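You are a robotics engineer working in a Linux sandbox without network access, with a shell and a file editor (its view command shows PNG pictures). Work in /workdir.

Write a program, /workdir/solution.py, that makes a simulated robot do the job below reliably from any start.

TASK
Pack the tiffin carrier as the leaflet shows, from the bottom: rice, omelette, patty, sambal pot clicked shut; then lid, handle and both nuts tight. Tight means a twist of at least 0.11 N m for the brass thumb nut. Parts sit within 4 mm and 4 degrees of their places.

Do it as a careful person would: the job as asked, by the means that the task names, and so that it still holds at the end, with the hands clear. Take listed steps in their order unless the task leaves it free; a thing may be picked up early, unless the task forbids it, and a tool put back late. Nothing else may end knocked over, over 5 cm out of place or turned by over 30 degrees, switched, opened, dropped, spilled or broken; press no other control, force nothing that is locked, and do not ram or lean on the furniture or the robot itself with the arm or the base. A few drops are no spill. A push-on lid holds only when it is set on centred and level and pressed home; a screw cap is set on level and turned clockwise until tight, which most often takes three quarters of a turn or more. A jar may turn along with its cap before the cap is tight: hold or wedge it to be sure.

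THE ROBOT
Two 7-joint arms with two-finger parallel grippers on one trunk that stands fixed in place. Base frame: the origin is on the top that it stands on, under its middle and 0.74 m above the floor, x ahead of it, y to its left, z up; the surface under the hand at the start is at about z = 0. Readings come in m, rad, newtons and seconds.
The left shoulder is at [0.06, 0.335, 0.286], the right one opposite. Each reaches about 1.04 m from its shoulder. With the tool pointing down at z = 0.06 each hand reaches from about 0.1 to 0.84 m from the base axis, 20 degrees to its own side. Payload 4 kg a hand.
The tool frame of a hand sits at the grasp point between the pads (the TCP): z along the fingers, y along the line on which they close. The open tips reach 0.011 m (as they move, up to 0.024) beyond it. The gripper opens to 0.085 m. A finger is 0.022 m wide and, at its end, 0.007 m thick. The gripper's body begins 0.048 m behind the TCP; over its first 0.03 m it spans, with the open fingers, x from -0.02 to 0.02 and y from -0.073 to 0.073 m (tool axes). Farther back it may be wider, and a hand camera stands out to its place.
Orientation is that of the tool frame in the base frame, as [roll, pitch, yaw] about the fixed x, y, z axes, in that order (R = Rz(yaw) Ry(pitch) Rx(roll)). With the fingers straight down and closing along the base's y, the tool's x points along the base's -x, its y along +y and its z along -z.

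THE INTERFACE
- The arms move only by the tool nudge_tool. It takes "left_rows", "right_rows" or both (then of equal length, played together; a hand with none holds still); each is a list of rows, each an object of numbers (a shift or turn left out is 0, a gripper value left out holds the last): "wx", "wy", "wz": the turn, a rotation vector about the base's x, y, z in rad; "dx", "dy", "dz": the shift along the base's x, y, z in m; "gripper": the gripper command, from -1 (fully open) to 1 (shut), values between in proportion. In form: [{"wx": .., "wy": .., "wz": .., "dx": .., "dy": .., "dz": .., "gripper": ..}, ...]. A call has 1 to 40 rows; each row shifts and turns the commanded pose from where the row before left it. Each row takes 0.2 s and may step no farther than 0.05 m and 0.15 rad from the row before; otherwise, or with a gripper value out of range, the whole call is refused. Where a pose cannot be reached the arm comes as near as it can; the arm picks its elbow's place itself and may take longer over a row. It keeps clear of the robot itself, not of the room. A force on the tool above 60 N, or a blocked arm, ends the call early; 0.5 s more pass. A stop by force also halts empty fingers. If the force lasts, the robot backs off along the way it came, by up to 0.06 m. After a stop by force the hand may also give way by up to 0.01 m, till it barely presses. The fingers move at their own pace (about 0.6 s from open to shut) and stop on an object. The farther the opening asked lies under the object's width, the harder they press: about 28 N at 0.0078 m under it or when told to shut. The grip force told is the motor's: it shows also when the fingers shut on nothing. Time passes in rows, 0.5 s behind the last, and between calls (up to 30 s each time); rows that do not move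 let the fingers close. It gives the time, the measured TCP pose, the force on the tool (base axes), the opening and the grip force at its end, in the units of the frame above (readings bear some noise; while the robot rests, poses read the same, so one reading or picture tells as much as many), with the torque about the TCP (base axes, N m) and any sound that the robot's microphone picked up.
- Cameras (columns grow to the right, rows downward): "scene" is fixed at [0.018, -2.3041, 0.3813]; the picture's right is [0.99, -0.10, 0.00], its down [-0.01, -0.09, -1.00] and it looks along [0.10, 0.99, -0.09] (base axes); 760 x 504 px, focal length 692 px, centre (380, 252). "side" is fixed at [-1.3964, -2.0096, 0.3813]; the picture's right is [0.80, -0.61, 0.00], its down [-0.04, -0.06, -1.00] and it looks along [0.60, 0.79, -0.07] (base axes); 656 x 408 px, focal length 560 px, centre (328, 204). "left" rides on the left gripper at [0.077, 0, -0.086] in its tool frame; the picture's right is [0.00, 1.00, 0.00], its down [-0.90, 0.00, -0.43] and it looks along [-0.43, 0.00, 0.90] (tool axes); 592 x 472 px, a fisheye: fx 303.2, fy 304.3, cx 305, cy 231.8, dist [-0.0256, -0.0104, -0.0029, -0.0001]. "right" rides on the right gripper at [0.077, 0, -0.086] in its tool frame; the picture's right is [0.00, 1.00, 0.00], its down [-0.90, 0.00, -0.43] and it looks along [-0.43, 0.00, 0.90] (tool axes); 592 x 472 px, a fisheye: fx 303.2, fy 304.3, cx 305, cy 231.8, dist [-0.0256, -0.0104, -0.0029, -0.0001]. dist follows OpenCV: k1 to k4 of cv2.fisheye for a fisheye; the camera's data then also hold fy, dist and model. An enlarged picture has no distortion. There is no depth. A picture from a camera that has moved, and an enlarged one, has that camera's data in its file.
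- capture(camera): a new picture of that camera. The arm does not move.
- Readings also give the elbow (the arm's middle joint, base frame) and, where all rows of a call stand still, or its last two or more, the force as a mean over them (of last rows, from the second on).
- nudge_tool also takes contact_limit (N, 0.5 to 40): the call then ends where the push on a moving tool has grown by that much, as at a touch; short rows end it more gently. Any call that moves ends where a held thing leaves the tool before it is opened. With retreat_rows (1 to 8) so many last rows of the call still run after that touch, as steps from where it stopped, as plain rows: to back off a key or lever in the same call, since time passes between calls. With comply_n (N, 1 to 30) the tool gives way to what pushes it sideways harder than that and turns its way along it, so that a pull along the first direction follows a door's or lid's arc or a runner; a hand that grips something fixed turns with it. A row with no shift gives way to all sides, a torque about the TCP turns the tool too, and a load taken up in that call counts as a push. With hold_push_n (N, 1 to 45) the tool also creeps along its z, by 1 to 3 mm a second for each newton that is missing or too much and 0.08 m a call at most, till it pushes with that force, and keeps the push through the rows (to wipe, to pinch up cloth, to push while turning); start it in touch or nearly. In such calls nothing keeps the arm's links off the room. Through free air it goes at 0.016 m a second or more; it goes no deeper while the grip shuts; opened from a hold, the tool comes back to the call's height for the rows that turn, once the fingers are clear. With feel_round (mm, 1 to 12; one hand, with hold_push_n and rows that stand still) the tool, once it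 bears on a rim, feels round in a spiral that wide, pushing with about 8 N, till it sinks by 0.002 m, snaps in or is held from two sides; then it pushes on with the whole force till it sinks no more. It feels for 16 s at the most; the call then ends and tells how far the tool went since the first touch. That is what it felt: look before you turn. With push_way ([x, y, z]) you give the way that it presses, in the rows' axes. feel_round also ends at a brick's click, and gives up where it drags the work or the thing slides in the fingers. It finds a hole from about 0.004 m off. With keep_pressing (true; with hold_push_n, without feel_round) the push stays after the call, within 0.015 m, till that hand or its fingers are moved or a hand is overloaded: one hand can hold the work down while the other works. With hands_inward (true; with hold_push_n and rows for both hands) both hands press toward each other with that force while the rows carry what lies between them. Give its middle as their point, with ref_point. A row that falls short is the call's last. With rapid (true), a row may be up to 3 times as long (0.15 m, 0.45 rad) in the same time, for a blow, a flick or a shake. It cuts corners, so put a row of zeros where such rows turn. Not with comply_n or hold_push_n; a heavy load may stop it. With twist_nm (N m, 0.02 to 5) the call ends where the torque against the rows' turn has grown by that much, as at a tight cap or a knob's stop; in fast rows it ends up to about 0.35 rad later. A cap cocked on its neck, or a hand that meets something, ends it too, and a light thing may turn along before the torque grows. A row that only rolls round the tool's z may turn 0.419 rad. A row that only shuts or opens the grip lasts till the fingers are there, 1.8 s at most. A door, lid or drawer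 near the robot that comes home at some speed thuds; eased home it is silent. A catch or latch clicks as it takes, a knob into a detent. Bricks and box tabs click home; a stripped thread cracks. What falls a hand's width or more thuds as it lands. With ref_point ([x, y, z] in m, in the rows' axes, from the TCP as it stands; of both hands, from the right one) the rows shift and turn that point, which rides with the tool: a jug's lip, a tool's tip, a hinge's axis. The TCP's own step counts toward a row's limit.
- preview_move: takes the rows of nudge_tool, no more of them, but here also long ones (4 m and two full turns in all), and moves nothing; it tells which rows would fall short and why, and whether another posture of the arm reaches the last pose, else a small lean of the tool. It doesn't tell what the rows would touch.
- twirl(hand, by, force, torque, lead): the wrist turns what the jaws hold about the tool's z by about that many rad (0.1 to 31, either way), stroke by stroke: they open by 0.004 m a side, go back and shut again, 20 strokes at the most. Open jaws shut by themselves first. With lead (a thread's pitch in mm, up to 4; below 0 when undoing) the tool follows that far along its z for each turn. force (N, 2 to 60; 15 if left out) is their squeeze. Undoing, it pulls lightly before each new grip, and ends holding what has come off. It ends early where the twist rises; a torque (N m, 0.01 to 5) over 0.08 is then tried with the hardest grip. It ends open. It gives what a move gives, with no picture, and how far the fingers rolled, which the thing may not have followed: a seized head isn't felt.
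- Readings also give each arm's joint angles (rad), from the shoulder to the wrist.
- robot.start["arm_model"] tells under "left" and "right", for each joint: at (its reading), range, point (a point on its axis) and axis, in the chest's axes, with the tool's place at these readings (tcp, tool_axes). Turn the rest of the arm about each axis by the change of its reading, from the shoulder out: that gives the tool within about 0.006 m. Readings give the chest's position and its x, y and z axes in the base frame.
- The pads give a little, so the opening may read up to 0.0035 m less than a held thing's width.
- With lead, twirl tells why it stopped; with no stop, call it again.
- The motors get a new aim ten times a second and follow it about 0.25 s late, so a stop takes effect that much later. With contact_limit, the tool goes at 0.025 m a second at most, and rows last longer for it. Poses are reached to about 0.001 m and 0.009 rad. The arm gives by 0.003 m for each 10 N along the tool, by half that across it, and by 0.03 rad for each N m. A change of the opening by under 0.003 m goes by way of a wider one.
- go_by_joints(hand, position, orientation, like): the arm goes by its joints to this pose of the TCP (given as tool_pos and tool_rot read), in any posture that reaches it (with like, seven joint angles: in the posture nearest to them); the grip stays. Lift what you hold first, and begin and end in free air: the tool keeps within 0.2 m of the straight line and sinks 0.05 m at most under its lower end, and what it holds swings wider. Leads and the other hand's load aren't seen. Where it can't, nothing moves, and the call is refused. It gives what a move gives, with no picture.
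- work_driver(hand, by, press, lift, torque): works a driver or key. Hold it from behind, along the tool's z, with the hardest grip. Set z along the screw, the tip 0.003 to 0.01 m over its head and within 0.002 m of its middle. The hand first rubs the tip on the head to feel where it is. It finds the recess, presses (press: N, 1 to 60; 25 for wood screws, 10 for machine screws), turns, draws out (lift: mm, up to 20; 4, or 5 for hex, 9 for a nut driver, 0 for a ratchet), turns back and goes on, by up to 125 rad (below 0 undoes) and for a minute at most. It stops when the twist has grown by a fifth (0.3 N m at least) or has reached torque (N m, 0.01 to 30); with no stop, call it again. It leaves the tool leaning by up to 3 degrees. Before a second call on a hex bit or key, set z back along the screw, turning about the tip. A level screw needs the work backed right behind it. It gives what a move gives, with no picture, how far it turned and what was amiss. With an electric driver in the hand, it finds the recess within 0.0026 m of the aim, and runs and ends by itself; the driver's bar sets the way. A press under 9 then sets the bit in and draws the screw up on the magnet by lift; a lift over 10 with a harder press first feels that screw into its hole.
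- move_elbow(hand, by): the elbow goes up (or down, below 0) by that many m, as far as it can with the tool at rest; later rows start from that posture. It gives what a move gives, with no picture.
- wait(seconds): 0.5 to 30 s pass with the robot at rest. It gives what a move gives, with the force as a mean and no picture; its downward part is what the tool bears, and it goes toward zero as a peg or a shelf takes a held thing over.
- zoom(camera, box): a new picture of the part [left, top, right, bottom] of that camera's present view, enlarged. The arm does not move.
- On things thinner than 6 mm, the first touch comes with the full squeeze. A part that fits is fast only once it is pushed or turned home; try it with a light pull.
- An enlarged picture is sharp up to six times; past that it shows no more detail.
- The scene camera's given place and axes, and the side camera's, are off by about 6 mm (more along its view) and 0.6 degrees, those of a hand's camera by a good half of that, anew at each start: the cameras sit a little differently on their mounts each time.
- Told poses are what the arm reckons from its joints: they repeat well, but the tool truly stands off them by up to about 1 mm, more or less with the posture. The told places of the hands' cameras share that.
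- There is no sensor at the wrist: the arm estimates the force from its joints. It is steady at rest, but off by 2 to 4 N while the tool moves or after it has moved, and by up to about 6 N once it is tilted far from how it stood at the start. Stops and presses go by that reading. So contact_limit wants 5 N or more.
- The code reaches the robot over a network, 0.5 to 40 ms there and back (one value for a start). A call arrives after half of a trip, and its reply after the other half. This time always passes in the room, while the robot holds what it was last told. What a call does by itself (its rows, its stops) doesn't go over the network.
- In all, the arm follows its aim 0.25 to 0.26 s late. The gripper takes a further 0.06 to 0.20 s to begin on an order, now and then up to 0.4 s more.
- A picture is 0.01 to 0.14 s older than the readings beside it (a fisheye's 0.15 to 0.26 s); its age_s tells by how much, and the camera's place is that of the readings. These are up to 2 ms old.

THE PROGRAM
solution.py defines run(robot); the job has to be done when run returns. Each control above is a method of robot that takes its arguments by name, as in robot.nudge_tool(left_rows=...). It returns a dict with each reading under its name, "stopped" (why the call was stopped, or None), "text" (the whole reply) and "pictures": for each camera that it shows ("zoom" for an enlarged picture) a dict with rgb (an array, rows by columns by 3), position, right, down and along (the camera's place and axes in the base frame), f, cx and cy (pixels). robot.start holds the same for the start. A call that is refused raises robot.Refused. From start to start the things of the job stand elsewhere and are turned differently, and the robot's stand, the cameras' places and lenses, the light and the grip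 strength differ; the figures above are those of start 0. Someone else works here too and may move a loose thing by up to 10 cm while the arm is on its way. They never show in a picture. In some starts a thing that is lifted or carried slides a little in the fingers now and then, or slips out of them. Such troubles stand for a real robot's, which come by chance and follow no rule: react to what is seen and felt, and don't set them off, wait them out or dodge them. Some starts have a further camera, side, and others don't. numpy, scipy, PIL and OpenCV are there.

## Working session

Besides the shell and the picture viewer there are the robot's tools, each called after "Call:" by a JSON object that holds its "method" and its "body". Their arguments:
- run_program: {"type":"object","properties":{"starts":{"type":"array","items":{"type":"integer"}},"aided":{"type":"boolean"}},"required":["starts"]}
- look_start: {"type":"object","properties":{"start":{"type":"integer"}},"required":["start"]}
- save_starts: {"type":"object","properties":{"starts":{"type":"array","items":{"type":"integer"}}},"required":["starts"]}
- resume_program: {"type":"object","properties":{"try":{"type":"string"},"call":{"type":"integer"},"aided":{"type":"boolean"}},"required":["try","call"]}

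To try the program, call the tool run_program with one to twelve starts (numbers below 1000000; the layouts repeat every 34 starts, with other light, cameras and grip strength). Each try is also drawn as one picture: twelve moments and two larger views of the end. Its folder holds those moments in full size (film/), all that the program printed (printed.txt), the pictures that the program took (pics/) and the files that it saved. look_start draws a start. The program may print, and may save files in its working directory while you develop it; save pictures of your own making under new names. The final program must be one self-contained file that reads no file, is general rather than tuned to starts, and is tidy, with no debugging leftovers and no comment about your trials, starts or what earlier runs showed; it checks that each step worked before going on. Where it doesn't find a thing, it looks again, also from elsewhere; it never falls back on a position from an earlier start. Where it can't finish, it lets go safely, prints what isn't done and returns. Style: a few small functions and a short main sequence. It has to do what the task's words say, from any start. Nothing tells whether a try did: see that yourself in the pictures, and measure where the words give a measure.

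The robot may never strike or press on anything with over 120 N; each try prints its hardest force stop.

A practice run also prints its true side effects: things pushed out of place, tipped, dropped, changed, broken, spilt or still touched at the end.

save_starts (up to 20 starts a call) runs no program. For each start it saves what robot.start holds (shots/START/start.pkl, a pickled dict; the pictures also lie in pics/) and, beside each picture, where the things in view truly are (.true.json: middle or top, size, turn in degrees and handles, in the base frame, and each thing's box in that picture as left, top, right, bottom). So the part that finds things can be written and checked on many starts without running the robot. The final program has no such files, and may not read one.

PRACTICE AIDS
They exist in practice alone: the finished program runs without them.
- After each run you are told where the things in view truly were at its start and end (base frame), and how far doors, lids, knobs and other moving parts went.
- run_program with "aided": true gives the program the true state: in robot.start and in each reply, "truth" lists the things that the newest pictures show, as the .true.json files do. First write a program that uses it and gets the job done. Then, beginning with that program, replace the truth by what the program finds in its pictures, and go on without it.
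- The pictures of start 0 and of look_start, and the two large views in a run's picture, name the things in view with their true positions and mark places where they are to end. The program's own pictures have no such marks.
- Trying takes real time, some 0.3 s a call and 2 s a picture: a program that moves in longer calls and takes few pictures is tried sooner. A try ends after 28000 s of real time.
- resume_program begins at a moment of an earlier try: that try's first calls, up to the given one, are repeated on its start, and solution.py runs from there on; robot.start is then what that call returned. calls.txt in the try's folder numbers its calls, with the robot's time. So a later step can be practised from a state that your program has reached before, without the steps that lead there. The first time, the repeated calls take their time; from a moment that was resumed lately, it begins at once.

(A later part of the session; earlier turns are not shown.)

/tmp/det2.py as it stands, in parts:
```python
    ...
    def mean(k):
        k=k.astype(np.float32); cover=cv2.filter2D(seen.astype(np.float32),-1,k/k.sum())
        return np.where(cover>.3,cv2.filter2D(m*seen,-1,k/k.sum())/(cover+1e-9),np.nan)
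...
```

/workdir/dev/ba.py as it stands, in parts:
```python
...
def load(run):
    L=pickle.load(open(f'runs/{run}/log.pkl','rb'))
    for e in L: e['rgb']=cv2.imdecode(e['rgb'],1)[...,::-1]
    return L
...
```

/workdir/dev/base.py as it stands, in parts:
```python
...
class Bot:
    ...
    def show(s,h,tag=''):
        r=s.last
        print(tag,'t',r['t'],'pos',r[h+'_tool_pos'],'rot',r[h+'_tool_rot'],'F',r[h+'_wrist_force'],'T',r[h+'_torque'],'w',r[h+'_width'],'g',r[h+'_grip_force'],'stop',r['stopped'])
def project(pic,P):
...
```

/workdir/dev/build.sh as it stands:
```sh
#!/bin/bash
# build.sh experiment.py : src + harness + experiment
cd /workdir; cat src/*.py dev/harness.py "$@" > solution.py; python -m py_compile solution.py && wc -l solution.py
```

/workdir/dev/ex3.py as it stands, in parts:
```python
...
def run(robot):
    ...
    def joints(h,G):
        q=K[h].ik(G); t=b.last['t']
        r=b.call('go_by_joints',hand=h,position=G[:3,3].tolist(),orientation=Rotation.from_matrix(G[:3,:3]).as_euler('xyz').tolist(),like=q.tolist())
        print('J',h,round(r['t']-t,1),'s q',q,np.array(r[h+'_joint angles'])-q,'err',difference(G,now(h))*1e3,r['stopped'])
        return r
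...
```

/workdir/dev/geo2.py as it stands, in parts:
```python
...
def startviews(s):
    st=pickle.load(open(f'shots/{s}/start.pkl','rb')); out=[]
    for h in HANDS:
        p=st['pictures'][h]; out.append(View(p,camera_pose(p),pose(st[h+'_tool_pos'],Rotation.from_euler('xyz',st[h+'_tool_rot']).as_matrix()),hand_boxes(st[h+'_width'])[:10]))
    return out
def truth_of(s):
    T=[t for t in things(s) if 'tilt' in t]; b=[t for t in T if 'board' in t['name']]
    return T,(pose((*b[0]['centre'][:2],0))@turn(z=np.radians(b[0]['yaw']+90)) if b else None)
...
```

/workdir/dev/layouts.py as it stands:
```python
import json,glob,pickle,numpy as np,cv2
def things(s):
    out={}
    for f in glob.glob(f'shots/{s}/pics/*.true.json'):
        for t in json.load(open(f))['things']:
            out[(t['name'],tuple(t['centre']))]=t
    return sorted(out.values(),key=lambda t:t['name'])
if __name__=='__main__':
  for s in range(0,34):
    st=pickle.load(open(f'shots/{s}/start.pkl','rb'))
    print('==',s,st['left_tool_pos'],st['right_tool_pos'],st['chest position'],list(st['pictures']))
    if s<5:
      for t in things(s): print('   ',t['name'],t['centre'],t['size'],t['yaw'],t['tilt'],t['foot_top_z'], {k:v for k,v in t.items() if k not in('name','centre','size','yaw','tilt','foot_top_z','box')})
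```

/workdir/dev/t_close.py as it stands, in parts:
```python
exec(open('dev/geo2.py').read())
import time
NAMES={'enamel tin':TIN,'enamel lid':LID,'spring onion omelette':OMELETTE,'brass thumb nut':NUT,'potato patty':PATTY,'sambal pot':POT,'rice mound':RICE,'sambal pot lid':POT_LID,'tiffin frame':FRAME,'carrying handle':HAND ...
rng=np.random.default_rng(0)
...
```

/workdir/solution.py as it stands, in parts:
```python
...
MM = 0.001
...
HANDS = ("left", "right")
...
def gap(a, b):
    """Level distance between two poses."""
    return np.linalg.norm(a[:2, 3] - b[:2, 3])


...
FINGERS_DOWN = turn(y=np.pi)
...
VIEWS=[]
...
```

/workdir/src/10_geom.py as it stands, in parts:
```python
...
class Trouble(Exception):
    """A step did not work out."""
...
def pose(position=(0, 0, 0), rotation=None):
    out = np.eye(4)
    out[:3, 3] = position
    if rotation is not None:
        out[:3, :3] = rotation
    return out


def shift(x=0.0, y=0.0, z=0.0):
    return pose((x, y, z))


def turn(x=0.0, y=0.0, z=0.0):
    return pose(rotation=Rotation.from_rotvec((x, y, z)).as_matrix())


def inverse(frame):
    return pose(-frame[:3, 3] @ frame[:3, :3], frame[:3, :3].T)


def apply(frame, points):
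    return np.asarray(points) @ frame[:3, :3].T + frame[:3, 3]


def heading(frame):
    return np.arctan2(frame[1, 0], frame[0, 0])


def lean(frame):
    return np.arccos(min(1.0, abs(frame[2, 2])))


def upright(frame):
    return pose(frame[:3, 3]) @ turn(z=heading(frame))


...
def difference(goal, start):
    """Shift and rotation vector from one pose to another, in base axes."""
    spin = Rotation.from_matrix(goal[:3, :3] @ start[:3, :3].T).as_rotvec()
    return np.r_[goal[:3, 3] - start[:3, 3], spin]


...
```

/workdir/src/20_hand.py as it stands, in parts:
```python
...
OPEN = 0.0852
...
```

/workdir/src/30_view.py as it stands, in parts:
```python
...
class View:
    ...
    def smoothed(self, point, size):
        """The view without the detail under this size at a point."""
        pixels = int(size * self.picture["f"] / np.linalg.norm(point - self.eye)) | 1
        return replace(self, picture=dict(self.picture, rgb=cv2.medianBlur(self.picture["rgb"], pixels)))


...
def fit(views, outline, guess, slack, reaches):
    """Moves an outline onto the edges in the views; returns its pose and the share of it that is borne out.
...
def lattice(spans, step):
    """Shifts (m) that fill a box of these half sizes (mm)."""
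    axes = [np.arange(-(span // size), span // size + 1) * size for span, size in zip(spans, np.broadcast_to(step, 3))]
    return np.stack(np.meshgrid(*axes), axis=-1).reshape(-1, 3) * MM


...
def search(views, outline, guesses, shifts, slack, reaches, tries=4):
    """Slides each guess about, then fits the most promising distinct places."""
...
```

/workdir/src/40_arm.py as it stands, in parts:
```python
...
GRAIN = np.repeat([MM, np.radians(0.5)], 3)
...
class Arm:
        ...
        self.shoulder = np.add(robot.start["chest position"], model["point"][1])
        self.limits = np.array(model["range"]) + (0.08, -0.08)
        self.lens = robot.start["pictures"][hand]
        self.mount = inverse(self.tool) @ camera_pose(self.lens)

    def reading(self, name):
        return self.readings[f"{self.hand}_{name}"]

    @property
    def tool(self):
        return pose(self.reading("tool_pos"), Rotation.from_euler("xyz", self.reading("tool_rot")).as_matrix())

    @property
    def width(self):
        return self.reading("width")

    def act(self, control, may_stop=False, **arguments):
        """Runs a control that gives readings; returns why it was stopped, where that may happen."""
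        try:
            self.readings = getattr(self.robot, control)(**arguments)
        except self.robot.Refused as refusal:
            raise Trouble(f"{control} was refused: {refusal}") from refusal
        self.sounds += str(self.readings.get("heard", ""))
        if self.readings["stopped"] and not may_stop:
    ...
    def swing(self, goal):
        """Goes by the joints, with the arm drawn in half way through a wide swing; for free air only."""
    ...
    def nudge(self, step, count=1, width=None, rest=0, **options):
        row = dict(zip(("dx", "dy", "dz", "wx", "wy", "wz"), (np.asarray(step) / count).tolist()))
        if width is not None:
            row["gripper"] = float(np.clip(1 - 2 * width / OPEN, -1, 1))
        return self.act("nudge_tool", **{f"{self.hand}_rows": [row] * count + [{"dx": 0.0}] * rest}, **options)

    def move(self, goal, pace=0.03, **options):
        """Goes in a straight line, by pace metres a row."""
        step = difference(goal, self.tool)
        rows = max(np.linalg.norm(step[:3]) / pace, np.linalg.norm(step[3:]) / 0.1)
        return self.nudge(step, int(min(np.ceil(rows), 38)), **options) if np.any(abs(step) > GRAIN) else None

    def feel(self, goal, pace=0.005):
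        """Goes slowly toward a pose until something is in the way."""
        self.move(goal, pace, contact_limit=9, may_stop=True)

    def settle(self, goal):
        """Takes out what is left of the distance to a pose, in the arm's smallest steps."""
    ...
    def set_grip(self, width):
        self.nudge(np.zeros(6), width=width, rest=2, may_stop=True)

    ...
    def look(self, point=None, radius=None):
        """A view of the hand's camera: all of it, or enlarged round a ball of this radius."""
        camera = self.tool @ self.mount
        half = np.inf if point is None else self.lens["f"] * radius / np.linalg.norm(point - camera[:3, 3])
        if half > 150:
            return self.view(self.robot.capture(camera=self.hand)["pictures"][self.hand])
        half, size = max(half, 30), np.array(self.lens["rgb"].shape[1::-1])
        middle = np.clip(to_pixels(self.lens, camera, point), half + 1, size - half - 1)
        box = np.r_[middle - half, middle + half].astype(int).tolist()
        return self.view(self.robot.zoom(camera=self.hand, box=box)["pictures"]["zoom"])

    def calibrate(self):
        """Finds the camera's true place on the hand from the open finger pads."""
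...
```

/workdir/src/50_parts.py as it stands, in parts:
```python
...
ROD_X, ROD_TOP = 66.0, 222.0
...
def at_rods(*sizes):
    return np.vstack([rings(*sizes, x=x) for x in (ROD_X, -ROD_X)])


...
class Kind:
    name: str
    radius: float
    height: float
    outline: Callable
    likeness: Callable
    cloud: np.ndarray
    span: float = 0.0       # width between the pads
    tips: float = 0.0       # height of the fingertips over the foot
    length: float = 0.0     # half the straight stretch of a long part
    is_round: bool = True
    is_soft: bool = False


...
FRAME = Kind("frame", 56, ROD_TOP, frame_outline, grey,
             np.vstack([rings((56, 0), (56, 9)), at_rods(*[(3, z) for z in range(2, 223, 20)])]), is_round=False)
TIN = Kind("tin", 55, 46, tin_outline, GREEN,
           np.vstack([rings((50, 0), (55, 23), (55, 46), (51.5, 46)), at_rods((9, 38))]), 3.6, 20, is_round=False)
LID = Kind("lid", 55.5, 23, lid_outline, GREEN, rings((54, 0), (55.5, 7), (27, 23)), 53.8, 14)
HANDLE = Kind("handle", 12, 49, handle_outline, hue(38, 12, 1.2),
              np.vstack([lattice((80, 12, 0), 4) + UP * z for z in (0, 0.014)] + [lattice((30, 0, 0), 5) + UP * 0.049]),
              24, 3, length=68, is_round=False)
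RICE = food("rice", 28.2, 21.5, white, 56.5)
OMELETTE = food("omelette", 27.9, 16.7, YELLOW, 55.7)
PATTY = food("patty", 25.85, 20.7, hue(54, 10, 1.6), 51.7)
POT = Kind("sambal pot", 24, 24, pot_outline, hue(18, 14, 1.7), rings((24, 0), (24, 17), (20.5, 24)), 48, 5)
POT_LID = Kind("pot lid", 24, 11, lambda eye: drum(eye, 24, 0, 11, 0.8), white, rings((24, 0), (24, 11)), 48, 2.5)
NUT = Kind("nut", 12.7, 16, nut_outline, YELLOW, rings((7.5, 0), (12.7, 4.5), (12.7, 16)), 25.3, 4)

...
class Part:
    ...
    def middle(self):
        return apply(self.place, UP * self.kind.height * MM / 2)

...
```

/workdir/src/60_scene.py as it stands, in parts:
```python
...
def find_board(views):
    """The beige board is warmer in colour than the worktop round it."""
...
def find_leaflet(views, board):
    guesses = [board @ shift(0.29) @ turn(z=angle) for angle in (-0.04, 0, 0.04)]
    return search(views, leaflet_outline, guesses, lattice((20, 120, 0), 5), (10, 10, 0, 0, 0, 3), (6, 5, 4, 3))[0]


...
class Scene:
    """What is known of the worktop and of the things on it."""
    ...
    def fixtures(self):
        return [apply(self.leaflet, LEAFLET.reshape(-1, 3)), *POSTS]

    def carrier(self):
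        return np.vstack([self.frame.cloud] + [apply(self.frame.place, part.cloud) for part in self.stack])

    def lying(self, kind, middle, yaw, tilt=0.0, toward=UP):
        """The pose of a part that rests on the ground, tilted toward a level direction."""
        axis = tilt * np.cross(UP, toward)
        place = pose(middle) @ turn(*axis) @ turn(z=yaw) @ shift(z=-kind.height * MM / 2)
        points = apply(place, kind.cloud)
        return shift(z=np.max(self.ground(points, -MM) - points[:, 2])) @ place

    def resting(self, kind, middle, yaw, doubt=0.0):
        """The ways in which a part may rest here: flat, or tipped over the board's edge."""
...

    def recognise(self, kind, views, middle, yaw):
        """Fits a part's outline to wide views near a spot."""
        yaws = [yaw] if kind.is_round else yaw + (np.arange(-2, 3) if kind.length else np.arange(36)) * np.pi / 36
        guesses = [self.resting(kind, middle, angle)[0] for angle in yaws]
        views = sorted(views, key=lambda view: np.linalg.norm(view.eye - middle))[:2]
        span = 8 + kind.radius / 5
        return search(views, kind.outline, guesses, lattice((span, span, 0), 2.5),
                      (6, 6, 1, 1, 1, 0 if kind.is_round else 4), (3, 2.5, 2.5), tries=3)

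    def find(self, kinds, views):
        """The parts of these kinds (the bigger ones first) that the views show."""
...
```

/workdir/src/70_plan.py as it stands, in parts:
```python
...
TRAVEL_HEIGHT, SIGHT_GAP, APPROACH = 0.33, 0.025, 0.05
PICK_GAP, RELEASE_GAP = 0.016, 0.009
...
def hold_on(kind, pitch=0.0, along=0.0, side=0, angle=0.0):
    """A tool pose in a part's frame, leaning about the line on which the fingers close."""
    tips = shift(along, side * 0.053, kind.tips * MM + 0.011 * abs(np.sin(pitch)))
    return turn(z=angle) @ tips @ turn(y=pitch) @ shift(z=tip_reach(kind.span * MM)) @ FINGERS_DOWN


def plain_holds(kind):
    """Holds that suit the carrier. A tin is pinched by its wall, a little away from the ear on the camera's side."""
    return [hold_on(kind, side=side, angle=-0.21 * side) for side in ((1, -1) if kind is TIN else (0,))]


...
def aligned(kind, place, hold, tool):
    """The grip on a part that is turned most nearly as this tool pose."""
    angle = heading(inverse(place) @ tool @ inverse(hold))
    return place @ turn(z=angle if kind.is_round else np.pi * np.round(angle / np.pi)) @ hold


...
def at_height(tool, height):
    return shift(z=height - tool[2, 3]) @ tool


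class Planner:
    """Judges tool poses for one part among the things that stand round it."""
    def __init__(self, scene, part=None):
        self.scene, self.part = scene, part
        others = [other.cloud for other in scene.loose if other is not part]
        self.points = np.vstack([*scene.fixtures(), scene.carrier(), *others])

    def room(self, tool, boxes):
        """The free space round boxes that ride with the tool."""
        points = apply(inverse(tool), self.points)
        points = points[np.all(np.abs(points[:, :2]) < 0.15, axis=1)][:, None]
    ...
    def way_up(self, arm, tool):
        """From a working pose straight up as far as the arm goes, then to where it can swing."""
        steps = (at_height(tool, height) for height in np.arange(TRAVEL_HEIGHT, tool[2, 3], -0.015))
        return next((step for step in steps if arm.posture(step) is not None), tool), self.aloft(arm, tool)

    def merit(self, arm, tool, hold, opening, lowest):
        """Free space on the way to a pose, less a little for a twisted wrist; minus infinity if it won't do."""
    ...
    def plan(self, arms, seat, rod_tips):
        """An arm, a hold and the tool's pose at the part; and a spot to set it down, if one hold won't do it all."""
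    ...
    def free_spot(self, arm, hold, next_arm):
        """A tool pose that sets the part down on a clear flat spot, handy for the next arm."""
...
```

View /workdir/dev/a.png

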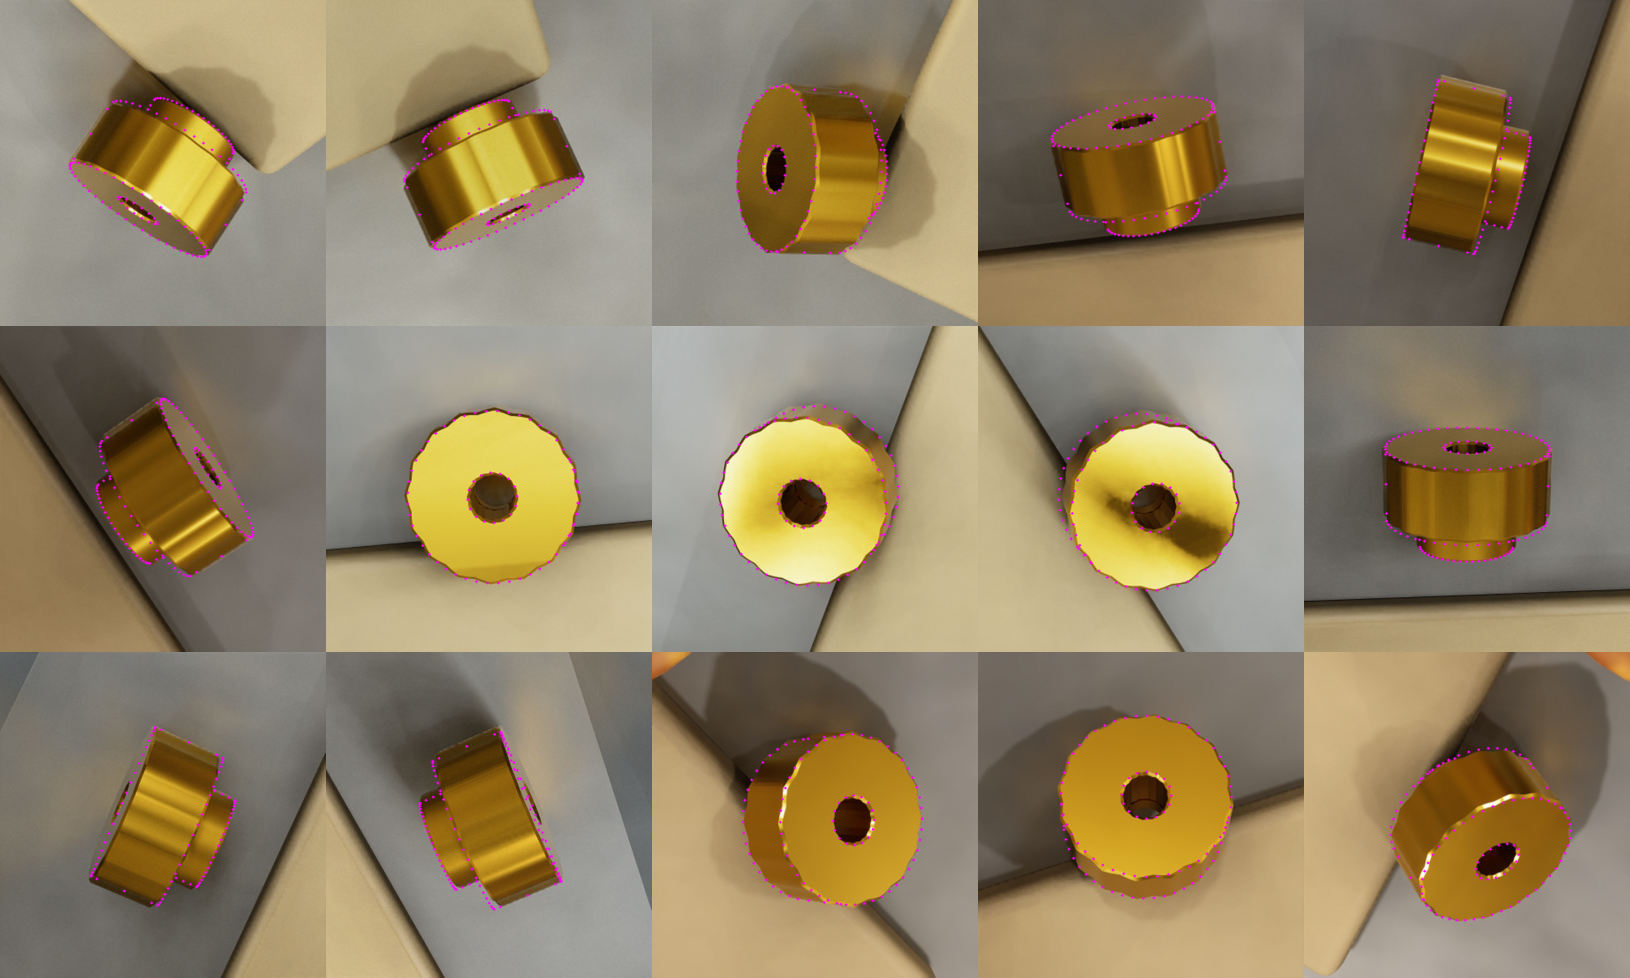

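```bash
cd /workdir; python - <<'E'
import re
p='src/50_parts.py'; s=open(p).read()
s=s.replace("""    length: float = 0.0     # half the straight stretch of a long part
""","""    length: float = 0.0     # half the straight stretch of a long part
    holes: float = None     # height at which the rods enter it
""")
s=s.replace("""at_rods((9, 38))]), 3.6, 20, is_round=False)""","""at_rods((9, 38))]), 3.6, 20,
           holes=34, is_round=False)""")
s=s.replace("24, 3, length=68, is_round=False)","24, 3, length=68, holes=0, is_round=False)")
s=s.replace("(12.7, 16)), 25.3, 4)","(12.7, 16)), 25.3, 4, holes=0)")
s=s.replace("""    @property
    def cloud(self):
        return apply(self.place, self.kind.cloud)
""","""    @property
    def cloud(self):
        return apply(self.place, self.kind.cloud)

    @property
    def size(self):
        return np.linalg.norm(self.cloud - self.middle, axis=1).max()
""")
open(p,'w').write(s)
p='src/40_arm.py'; s=open(p).read()
s=s.replace("""        return self.nudge(step, int(min(np.ceil(rows), 38)), **options) if np.any(abs(step) > GRAIN) else None
""","""        if np.all(abs(step) < GRAIN) or self.nudge(step, int(min(np.ceil(rows), 38)), **options):
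            return
        if np.any(abs(difference(goal, self.tool)) > 8 * GRAIN):
            raise Trouble(f"the {self.hand} arm fell short")
""")
s=s.replace("""        camera = self.tool @ self.mount
        half =""","""        self.act("wait", seconds=0.5)
        camera = self.tool @ self.mount
        half =""")
open(p,'w').write(s)
p='src/60_scene.py'; s=open(p).read()
s=s.replace("""    def recognise(self""","""    def postures(self, part):
        \"\"\"The ways in which a part may lie near the place where it was seen.\"\"\"
        kind, places = part.kind, [part.place]
        if gap(part.place, self.frame.place) > 0.07:
            places += self.resting(kind, part.middle, heading(part.place), 0.003)
        if kind is NUT and len(places) > 1:
            places += [self.lying(kind, part.middle, 0, tilt, turn(z=angle)[:3, 0])
                       for tilt in (0.4, 0.85, np.pi / 2) for angle in np.arange(18) * np.pi / 9]
        return [place @ turn(z=angle) for place in places for angle in np.arange(-2, 3) * 0.035
                if angle == 0 or not kind.is_round]

    def rod_tips(self, seat):
        \"\"\"The rod that a seat lies on, or else both.\"\"\"
        rods = [seat[0, 3]] if abs(seat[0, 3]) > 0.05 else [ROD_X * MM, -ROD_X * MM]
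        return apply(self.frame.place, [(x, 0, ROD_TOP * MM) for x in rods])

    def follow(self, expected, seen):
        \"\"\"Moves the frame so that its rod tips come to where they were seen.\"\"\"
        before, after = ((tips[-1] - tips[0])[:2] @ (1, 1j) for tips in (expected, seen))
        angle = np.angle(after / before) if len(seen) > 1 else 0.0
        self.frame.place = (shift(*np.mean(seen, axis=0)[:2]) @ turn(z=angle)
                            @ shift(*-np.mean(expected, axis=0)[:2]) @ self.frame.place)

    def recognise(self""")
open(p,'w').write(s)
E
cat > src/75_handle.py <<'E'


# ---------------------------------------------------------------- looking closely, gripping, letting go

def close_view(arm, part, margin):
    view = arm.look(part.middle, part.size + margin)
    return view.smoothed(part.middle, 0.0025) if part.kind.is_soft else view


def reaches(kind):
    return (2, 1.5, 1, 1) if kind.is_soft else (2, 1.5, 1, 0.7, 0.5)


def locate(arm, kind, guesses, span=9):
    """The pose of a resting part within so many mm of the guesses, seen from close by."""
    view = close_view(arm, Part(kind, guesses[0]), span * MM)
    slack = (3, 3, 2, 8, 8, 0) if kind is NUT else (3, 3, 0.7, 1.5, 1.5, 0 if kind.is_round else 4)
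    place, score = search([view], kind.outline, guesses, lattice((span, span, 0), 1), slack, reaches(kind), tries=8)
    if score < 0.4:
        raise Trouble(f"the {kind.name} is not where it was")
    return place


def locate_rod(arm, sight, tip):
    arm.move(sight)
    place, score = search([arm.look(tip, 0.02)], tip_outline, [pose(tip)], lattice((8, 8, 0), 0.3),
                          (2, 2, 0.5, 0, 0, 0), (0.5, 0.4, 0.3, 0.2))
    if score < 0.35:
        raise Trouble("the carrier is not where it was")
    return place[:3, 3]


def hold_seen(arm, kind, hold):
    """How the part really sits between the fingers."""
    place = arm.tool @ inverse(hold)
    view = close_view(arm, Part(kind, place), 0.008)
    guesses = [arm.tool @ turn(y=angle) @ inverse(hold) for angle in (0, 0.1, -0.1)]
    slack = (2, 0.5, 2, 1, 2, 0 if kind.is_round else 2)
    results = [fit([view], kind.outline, place, slack, (3, *reaches(kind))),
               search([view], kind.outline, guesses, lattice((6, 0, 8), 1) @ arm.tool[:3, :3].T, slack, reaches(kind))]
    place, score = results[int(results[1][1] > results[0][1] + 0.05)]
    if score < 0.3:
        raise Trouble(f"the {kind.name} does not show between the fingers")
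    return inverse(place) @ arm.tool


def squeeze(arm, kind):
    """Grips a hard part fully, and food just firmly enough to carry it."""
    width = kind.span * MM - 0.0025 if kind.is_soft else 0.0
    arm.set_grip(width)
    while kind.is_soft and (force := arm.reading("grip_force")) < 3 and width > kind.span * MM - 0.008:
        width -= (4.5 - force) * MM / 4.5
        arm.set_grip(width + 0.006)
        arm.set_grip(width)
    if abs(arm.width - kind.span * MM) > (0.006 if kind.is_soft else 0.0025):
        raise Trouble(f"the fingers did not close on the {kind.name}")


def lower(arm, kind, goal):
    """Brings the held part down to its rest, food without pressing it; returns how far too high it stays."""
    if kind.is_soft:
        arm.move(shift(z=0.0015) @ goal, 0.005)
    else:
        arm.feel(shift(z=-OVERSHOOT) @ goal)
    return arm.tool[2, 3] - goal[2, 3]


def line_up(arm, kind, hold, tool, place, height):
    """Brings the held part exactly over a place, its foot at this height; returns the hold and the goal."""
    arm.move(at_height(tool, height + hold[2, 3]), 0.008, contact_limit=9)
    hold = hold_seen(arm, kind, hold)
    tool = aligned(kind, place, hold, tool)
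    if lean(tool) > 0.3:
        raise Trouble(f"the {kind.name} has turned in the fingers")
    arm.settle(at_height(tool, height + hold[2, 3]))
    return hold, tool


def thread(arm, kind, hold):
    """Lets the rods into the holes, and sees that they have not pushed the part askew."""
    arm.feel(shift(z=-0.011) @ arm.tool)
    change = difference(inverse(hold_seen(arm, kind, hold)), inverse(hold))
    if np.linalg.norm(change[:3]) > 0.003 or np.linalg.norm(change[3:5]) > 0.05:
        raise Trouble(f"the {kind.name} has caught on a rod")


OVERSHOOT, SEAT_TOLERANCE = 0.003, 0.003
E
cat > src/80_job.py <<'E'


# ---------------------------------------------------------------- the job

# The parts from the bottom up, each with its seat: mm along the line of the rods, and over the frame's foot.
ORDER = [(TIN, 0, 3), (RICE, 0, 6), (TIN, 0, 45), (OMELETTE, 0, 48), (TIN, 0, 87), (PATTY, 0, 90), (TIN, 0, 129),
         (POT, 0, 132), (POT_LID, 0, 150), (LID, 0, 171), (HANDLE, 0, 194), (NUT, ROD_X, 215), (NUT, -ROD_X, 215)]
PLAINEST_FIRST = [TIN, LID, HANDLE, OMELETTE, PATTY, POT, NUT, FRAME, RICE, POT_LID]
ATTEMPTS, TIGHT = 5, 0.16


class Job:
    def __init__(self, robot):
        self.arms = [Arm(robot, hand) for hand in HANDS]
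        self.scene, self.load = None, None

    # ---- moving about

    def station(self, arm, x, y, z):
        spot = self.scene.board @ shift(x, arm.side * y, z) @ turn(z=arm.side * np.pi / 2) @ FINGERS_DOWN
        return Planner(self.scene).aloft(arm, spot)

    def rise(self, arm):
        for tool in Planner(self.scene).way_up(arm, arm.tool):
            arm.move(tool, 0.04)

    def park(self, arm):
        spot = self.station(arm, 0, 0.5, 0.38)
        if gap(arm.tool, spot) > 0.02:
            self.rise(arm)
            arm.swing(spot)

    def go_to(self, arm, tool, width=None):
        """Clears the other arm away, swings over a pose and comes down to it."""
        self.park(next(other for other in self.arms if other is not arm))
        if np.any(abs(difference(tool, arm.tool)) > 20 * GRAIN):
            raised, aloft = Planner(self.scene).way_up(arm, tool)
            self.rise(arm)
            arm.swing(aloft)
            arm.move(raised)
        arm.move(tool, width=width)
        if width is not None and abs(arm.width - width) > 0.002:
            arm.set_grip(width)

    # ---- finding the things

    def prepare(self):
        for arm in self.arms:
            arm.calibrate()
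        self.scene = Scene(find_board([arm.view(arm.lens) for arm in self.arms]))

    def overview(self, x, y):
        views, (left, right) = [], self.arms
        for arm, reach in ((right, 0.44), (left, 0.14), (left, 0.36), (right, 0.16)):
            self.rise(arm)
            arm.swing(self.station(arm, x, reach + y, 0.41))
            views.append(arm.look())
        return views

    def survey(self):
        """Looks over the whole worktop, and again from elsewhere while anything is missing."""
        scene, views = self.scene, []
        kinds = [kind for kind, _, _ in ORDER[len(scene.stack):]] + [FRAME] * (not scene.stack)
        for x, y in ((0.02, 0), (-0.06, 0.06)):
            views += self.overview(x, y)
            scene.board = fit(views, board_outline, scene.board, (10, 10, 0, 0, 0, 2), (6, 4, 3, 2))[0]
            scene.leaflet = find_leaflet(views, scene.board)
            parts = scene.find(sorted(kinds, key=PLAINEST_FIRST.index), views)
            if len(parts) == len(kinds):
                break
        scene.loose = [part for part in parts if part.kind is not FRAME]
        if not scene.stack:
            scene.frame = next((part for part in parts if part.kind is FRAME), None)
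        if scene.frame is None:
            raise Trouble("the frame is not to be seen")

    def next_part(self, kind):
        parts = [part for part in self.scene.loose if part.kind is kind]
        if not parts:
            raise Trouble(f"the {kind.name} is not to be seen")
        to_board = inverse(self.scene.board)
        return min(parts, key=lambda part: (apply(to_board, part.middle)[1] < 0, part.middle[0]))

    # ---- carrying the things

    def reach(self, arm, part, hold, tool):
        """Finds a part again from close by and puts the open fingers round it; False if it takes a new plan."""
        kind, back = part.kind, shift(z=-APPROACH)
        self.go_to(arm, tool @ back, kind.span * MM + PICK_GAP)
        part.place = locate(arm, kind, self.scene.postures(part))
        grip = aligned(kind, part.place, hold, tool)
        if (np.any(abs(difference(grip, tool)) > 25 * GRAIN)
                or Planner(self.scene, part).merit(arm, grip, hold, PICK_GAP, 0.15) == -np.inf):
            return False
        arm.settle(grip @ back)
        arm.move(grip, 0.005, contact_limit=9)
        arm.settle(grip)
        return True

    def lift(self, arm, part, hold):
        squeeze(arm, part.kind)
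        self.load = arm, part, hold
        arm.move(arm.tool @ shift(z=-APPROACH), 0.01)

    def release(self):
        arm, part, hold = self.load
        part.place, self.load = arm.tool @ inverse(hold), None
        arm.set_grip(part.kind.span * MM + RELEASE_GAP)
        arm.move(arm.tool @ shift(z=-APPROACH), 0.015)

    def set_down(self, spot):
        arm, part, hold = self.load
        self.go_to(arm, spot @ shift(z=-APPROACH))
        arm.move(shift(z=0.012) @ spot, 0.008, contact_limit=9)
        lower(arm, part.kind, spot)
        self.release()
        part.place = self.scene.resting(part.kind, part.middle, heading(part.place))[0]

    def fetch(self, part, seat):
        """Takes a part in a hold that suits its seat, by way of a free spot if need be."""
        for _ in range(ATTEMPTS):
            arm, hold, tool, spot = Planner(self.scene, part).plan(
                self.arms, self.scene.frame.place @ seat, self.scene.rod_tips(seat))
            if self.reach(arm, part, hold, tool):
                self.lift(arm, part, hold)
                if spot is None:
                    return
                self.set_down(spot)
        raise Trouble(f"the {part.kind.name} could not be taken up")

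    def mount(self, seat):
        """Sights the rods and lowers the held part onto its seat."""
        (arm, part, hold), scene = self.load, self.scene
        kind, tips = part.kind, scene.rod_tips(seat)
        seating = Planner(scene, part).seating(arm, scene.frame.place @ seat, hold, tips)
        if seating is None:
            raise Trouble(f"the {arm.hand} arm has no way to the carrier")
        tool, sights, _ = seating
        self.go_to(arm, sights[0])
        scene.follow(tips, np.array([locate_rod(arm, sight, tip) for sight, tip in zip(sights, tips)]))
        place = scene.frame.place @ seat
        first_touch = place[2, 3] + 0.008 if kind.holes is None else tips[0][2] - kind.holes * MM
        for height in (tips[0][2] + SIGHT_GAP, first_touch + 0.004):
            hold, tool = line_up(arm, kind, hold, tool, place, height)
            self.load = arm, part, hold
        if kind.holes is not None and kind is not NUT:
            thread(arm, kind, hold)
        if abs(lower(arm, kind, tool)) > SEAT_TOLERANCE:
            raise Trouble(f"the {kind.name} does not come to its seat")
        self.release()
        part.place = locate(arm, kind, [part.place])

    # ---- the steps

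    def pack(self, kind, seat):
        """Brings a part to its seat and sees that it sits there."""
        scene, part = self.scene, self.next_part(kind)
        if kind is POT_LID:
            seat = at_height(pose(scene.stack[-1].place[:3, 3]), seat[2, 3])
        for _ in range(ATTEMPTS):
            self.fetch(part, seat)
            self.mount(seat)
            if gap(part.place, scene.frame.place @ seat) < 0.003:
                scene.loose.remove(part)
                scene.stack.append(Part(kind, inverse(scene.frame.place) @ part.place))
                return
        raise Trouble(f"the {kind.name} does not stay on its seat")

    def reach_top(self):
        """Puts the fingers of the nearer arm round the part that was put on last."""
        top = self.scene.stack[-1]
        part, hold = Part(top.kind, upright(self.scene.frame.place @ top.place)), hold_on(top.kind)
        arm = min(self.arms, key=lambda arm: gap(arm.tool, part.place))
        tool = aligned(part.kind, part.place, hold, arm.tool)
        self.go_to(arm, tool @ shift(z=-APPROACH), part.kind.span * MM + RELEASE_GAP)
        tool = aligned(part.kind, upright(locate(arm, part.kind, [part.place])), hold, tool)
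        arm.settle(tool @ shift(z=-APPROACH))
        arm.move(tool, 0.005, contact_limit=9)
        arm.settle(tool)
        return arm

    def click_shut(self):
        arm = self.reach_top()
        squeeze(arm, POT_LID)
        arm.sounds = ""
        arm.nudge(np.zeros(6), 6, hold_push_n=20)
        arm.set_grip(POT_LID.span * MM + RELEASE_GAP)
        arm.move(arm.tool @ shift(z=-APPROACH), 0.015)
        if "snap" not in arm.sounds:
            raise Trouble("the pot lid did not click")

    def tighten(self):
        arm = self.reach_top()
        tool = arm.tool
        for _ in range(12):
            if arm.act("twirl", may_stop=True, hand=arm.hand, by=2 * np.pi, force=20, torque=TIGHT, lead=1.0):
                break
            arm.settle(at_height(tool, arm.tool[2, 3]))
        arm.move(arm.tool @ shift(z=-APPROACH), 0.015)
        locate(arm, NUT, [tool @ inverse(hold_on(NUT)) @ shift(z=arm.tool[2, 3] - APPROACH - tool[2, 3])])

    # ---- when something goes wrong

    def put_aside(self):
        """Sets down what is still in the hand, on a free spot."""
        if self.load and self.load[0].width > self.load[1].kind.span * MM - 0.003:
            arm, part, hold = self.load
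            spot = Planner(self.scene, part).free_spot(arm, plain_holds(part.kind)[0], arm)
            if spot is not None:
                self.set_down(spot)
        self.load = None

    def recover(self):
        self.put_aside()
        for arm in sorted(self.arms, key=lambda arm: arm.tool[2, 3]):
            self.park(arm)
        self.survey()

    def insist(self, step, *arguments):
        """Does a step; after any trouble it looks at everything anew and tries again."""
        for attempt in range(ATTEMPTS):
            try:
                if attempt:
                    self.recover()
                return step(*arguments)
            except Trouble as trouble:
                print(f"trouble: {trouble}")
        raise Trouble("too many attempts")


def run(robot):
    job = Job(robot)
    job.prepare()
    job.insist(job.survey)
    for kind, x, z in ORDER:
        job.insist(job.pack, kind, shift(x * MM, 0, z * MM))
        if kind is POT_LID:
            job.insist(job.click_shut)
        if kind is NUT:
            job.insist(job.tighten)
    for arm in job.arms:
        job.park(arm)
E
python - <<'E'
p='/workdir/src/70_plan.py'; s=open(p).read()
s=s.replace("""        self.scene, self.part = scene, part
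        others = [other.cloud for other in scene.loose if other is not part]
        self.points = np.vstack([*scene.fixtures(), scene.carrier(), *others])
""","""        self.scene, self.part = scene, part

    @cached_property
    def points(self):
        others = [other.cloud for other in self.scene.loose if other is not self.part]
        return np.vstack([*self.scene.fixtures(), self.scene.carrier(), *others])
""")
open(p,'w').write(s)
E
```

```text
(no output)
```

```bash
cd /workdir; cp dev/harness.py dev/harness_old.py; cat > dev/harness.py <<'E'

# ======== development harness
import pickle, sys, time, traceback
np.set_printoptions(precision=2,suppress=True,linewidth=200)
NAMES={TIN:'enamel tin',LID:'enamel lid',OMELETTE:'spring onion omelette',NUT:'brass thumb nut',PATTY:'potato patty',POT:'sambal pot',RICE:'rice mound',POT_LID:'sambal pot lid',FRAME:'tiffin frame',HANDLE:'carrying handle'}
class Spy:
    def __init__(s,robot):
        s.r=robot; s.start=robot.start; s.Refused=robot.Refused; s.log=[]; s.last=robot.start; s.n=0; s.seen=[]
        s.keep('start',{},robot.start)
    def keep(s,name,k,r):
        e={a:b for a,b in r.items() if a!='pictures'}; e['wall']=time.time(); s.log.append((name,k,e)); s.seen=r.get('truth') or s.seen
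        if 'left_tool_pos' in r: s.last=r
        if r.get('heard') or (r.get('stopped') and 'as much as was asked' not in r['stopped']): say('  !',name,r.get('heard',''),(r.get('stopped') or '')[:230])
    def __getattr__(s,name):
        f=getattr(s.r,name)
        def g(**k):
            s.n+=1
            try: r=f(**k)
            except s.Refused as e:
                s.log.append((name,k,{'refused':str(e)})); raise
            s.keep(name,k,r); return r
        return g
SPY=None; VIEWS=[]; NOTES=[]
def say(*a): print(f"[{SPY.n} {SPY.last['t']:.0f}s]" if SPY else '',*a,flush=True)
def perr(p): return np.r_[p[:3,3]*1e3,np.degrees(Rotation.from_matrix(p[:3,:3]).as_rotvec())]
def tnear(kind,p):
    c=[t for t in SPY.seen if t['name']==NAMES[kind]]
    return min(c,key=lambda t:np.linalg.norm(np.array(t['centre'])-p)) if c else None
def versus(kind,place):
    m=Part(kind,place).middle; t=tnear(kind,m); s='at %s tilt %.1f'%(place[:3,3]*1e3,np.degrees(np.arccos(min(1,place[2,2]))))
    if t: s+=' | err %s foot %.0f tilt %s'%((m-t['centre'])[:2]*1e3,t['foot_top_z'][0]*1e3,t.get('tilt'))+('' if kind.is_round else ' dyaw %.1f'%((np.degrees(heading(place))-t['yaw']+90)%180-90))
    return s
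def hook(owner,name,before=None,after=None):
    f=globals()[name] if owner is None else getattr(owner,name)
    def g(*a,**k):
        if before: before(*a,**k)
        r=f(*a,**k)
        if after: after(r,*a,**k)
        return r
    if owner is None: globals()[name]=g
    else: setattr(owner,name,g)
SC=[0,None]
def _s(r,views,outline,guesses,*a,**k): SC[:]=r[1],r[0]; NOTES.append((SPY.n,guesses[0],r[0],r[1]))
hook(None,'search',after=_s)
def _v(v,arm,*a,**k): VIEWS.append((SPY.n,SPY.seen,dict(v.picture,rgb=cv2.imencode('.png',v.picture['rgb'][...,::-1])[1]),v.camera,v.tool,v.screens,arm.hand,arm.mount))
hook(Arm,'look',after=_v)
hook(None,'locate',after=lambda r,arm,kind,g,*a,**k:say('  locate',kind.name,'%.2f'%SC[0],versus(kind,r),'moved %.1f'%(gap(r,g[0])*1e3)))
def _rod(r,arm,sight,tip):
    t=tnear(FRAME,tip); e=''
    if t:
        T=apply(pose((*t['centre'][:2],.23))@turn(z=np.radians(t['yaw'])),[(.066,0,0),(-.066,0,0)]); e=min(r-T,key=np.linalg.norm)*1e3
    say('  rod %.2f'%SC[0],(r-tip)*1e3,'err',e)
hook(None,'locate_rod',after=_rod)
hook(None,'hold_seen',after=lambda r,arm,kind,hold:say('  hold %.2f'%SC[0],perr(hold@inverse(r)),versus(kind,arm.tool@inverse(r)),'g %.1f'%arm.reading('grip_force')))
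hook(None,'squeeze',after=lambda r,arm,kind:say('  squeeze w %.1f g %.1f'%(arm.width*1e3,arm.reading('grip_force'))))
hook(None,'lower',after=lambda r,arm,kind,goal:say('  lower %.1f'%(r*1e3),'F',arm.reading('wrist_force'),'off',difference(arm.tool,goal)[:2]*1e3,'stop' if arm.readings['stopped'] else ''))
hook(Planner,'plan',after=lambda r,s,*a:say(' plan',s.part.kind.name,r[0].hand,'lean %.0f'%np.degrees(lean(r[2])),'relay' if r[3] is not None else ''))
hook(Job,'pack',before=lambda s,kind,seat:say('PACK',kind.name),after=lambda r,s,kind,seat:say(' seated',perr(s.scene.stack[-1].place)))
def _sv(r,s):
    say('survey',len(s.scene.loose),'board',perr(s.scene.board)[[0,1,5]],'frame',perr(s.scene.frame.place)[[0,1,5]])
hook(Job,'survey',after=_sv)
def _act(r,arm,control,*a,**k):
    if control=='twirl': say('  twirl z %.1f'%(arm.tool[2,3]*1e3),'lean %.1f'%np.degrees(lean(arm.tool)),'T',arm.reading('torque'),[l for l in arm.readings['text'].split('\n') if not l.startswith(('left_','right_','chest','t:','left joints allow','right joints allow','truth'))][:5])
hook(Arm,'act',after=_act)
_run=run
def run(robot):
    global SPY
    out=open('out.txt','w'); old=sys.stdout; sys.stdout=out; t0=time.time(); SPY=Spy(robot)
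    try: globals().get('main',_run)(SPY)
    except Exception: traceback.print_exc(file=out); traceback.print_exc(file=old,limit=-1)
    sys.stdout=old; out.close(); L=open('out.txt').read().split('\n')
    print('real %.0f s, robot %.0f s, calls %d, cpu %.0f, seated %d'%(time.time()-t0,SPY.last['t'],SPY.n,time.process_time(),sum(' seated ' in l for l in L)),[l[:70] for l in L if l.startswith(('trouble','not done','Not done'))][:5])
    pickle.dump(SPY.log,open('spy.pkl','wb')); pickle.dump(VIEWS,open('views.pkl','wb')); pickle.dump(NOTES,open('notes.pkl','wb'))
E
cat > dev/ex7.py <<'E'
OVERSHOOT,SEAT_TOLERANCE=.01,.011
_pack=Job.pack
def pack(s,kind,seat):
    if kind.is_soft: seat=at_height(seat,s.scene.stack[-1].place[2,3]+.0035)
    return _pack(s,kind,seat)
Job.pack=pack
ATTEMPTS=3
E
dev/build.sh dev/ex7.py
cat > dev/fake.py <<'E'
"""kinematic fake robot with perfect perception: smoke test of the control flow"""
import sys,pickle; sys.path.insert(0,'dev')
exec(open('dev/geo2.py').read())
N={'enamel tin':TIN,'enamel lid':LID,'spring onion omelette':OMELETTE,'brass thumb nut':NUT,'potato patty':PATTY,'sambal pot':POT,'rice mound':RICE,'sambal pot lid':POT_LID,'tiffin frame':FRAME,'carrying handle':HANDLE}
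class Fake:
    Refused=RuntimeError
    def __init__(s,n):
        s.start=pickle.load(open(f'shots/{n}/start.pkl','rb')); s.r={k:v for k,v in s.start.items() if k!='pictures'}; s.r['stopped']=None; s.calls=0; s.span=0
    def tool(s,h): return pose(s.r[h+'_tool_pos'],Rotation.from_euler('xyz',s.r[h+'_tool_rot']).as_matrix())
    def put(s,h,T): s.r[h+'_tool_pos']=T[:3,3].tolist(); s.r[h+'_tool_rot']=Rotation.from_matrix(T[:3,:3]).as_euler('xyz').tolist()
    def out(s,**k): s.calls+=1; return dict(s.r,**k)
    def nudge_tool(s,left_rows=None,right_rows=None,**k):
        h='left' if left_rows else 'right'; T=s.tool(h); rows=left_rows or right_rows; assert len(rows)<=40
        for r in rows:
            d=np.array([r.get(a,0) for a in('dx','dy','dz','wx','wy','wz')]); assert np.linalg.norm(d[:3])<=.05 and np.linalg.norm(d[3:])<=.15,d
            T=pose(T[:3,3]+d[:3],(turn(*d[3:])@T)[:3,:3])
            if 'gripper' in r: w=(1-r['gripper'])/2*OPEN; s.r[h+'_width']=max(w,s.span); s.r[h+'_grip_force']=min(28,max(0,(s.span-w)*2000))
        s.put(h,T); return s.out(**({'heard':'snap'} if 'hold_push_n' in k else {}))
    def go_by_joints(s,hand,position,orientation,like): s.r[hand+'_tool_pos']=position; s.r[hand+'_tool_rot']=orientation; s.r[hand+'_joint angles']=like; return s.out()
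    def wait(s,seconds): return s.out()
    def twirl(s,**k): return s.out(stopped='the twist rose',text='tight')
    def capture(s,camera): return {'pictures':{camera:s.start['pictures'][camera]}}
    def zoom(s,camera,box): return {'pictures':{'zoom':s.start['pictures'][camera]}}
for n in map(int,sys.argv[1:]):
    rb=Fake(n); T,B=truth_of(n)
    Arm.calibrate=lambda s:None; find_board=lambda v:B
    def find(s,kinds,views):
        return [Part(N[t['name']],s.resting(N[t['name']],np.array(t['centre']),np.radians(t['yaw']))[0]) for t in T if t['name'] in N]
    Scene.find=find; fit=lambda v,o,g,*a:(g,1); search=lambda v,o,g,*a,**k:(g[len(g)//2 if len(g)==5 else 2 if len(g)%5==0 else 0],1)
    find_leaflet=lambda v,b:[pose((*t['centre'][:2],0))@turn(z=np.radians(t['yaw']+90)) for t in T if 'leaflet' in t['name']][0]
    _sq=globals().setdefault('_sq0',squeeze)
    def squeeze(arm,kind): rb.span=kind.span*MM; _sq(arm,kind); rb.span=0
    _lo=globals().setdefault('_lo0',lower)
    def lower(arm,kind,goal): _lo(arm,kind,goal); arm.move(goal); return 0
    import time; t0=time.time(); run(rb); print(n,rb.calls,round(time.time()-t0))
E
python dev/fake.py 8 13
```

```text
1348 solution.py
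8 379 6
13 408 6
```

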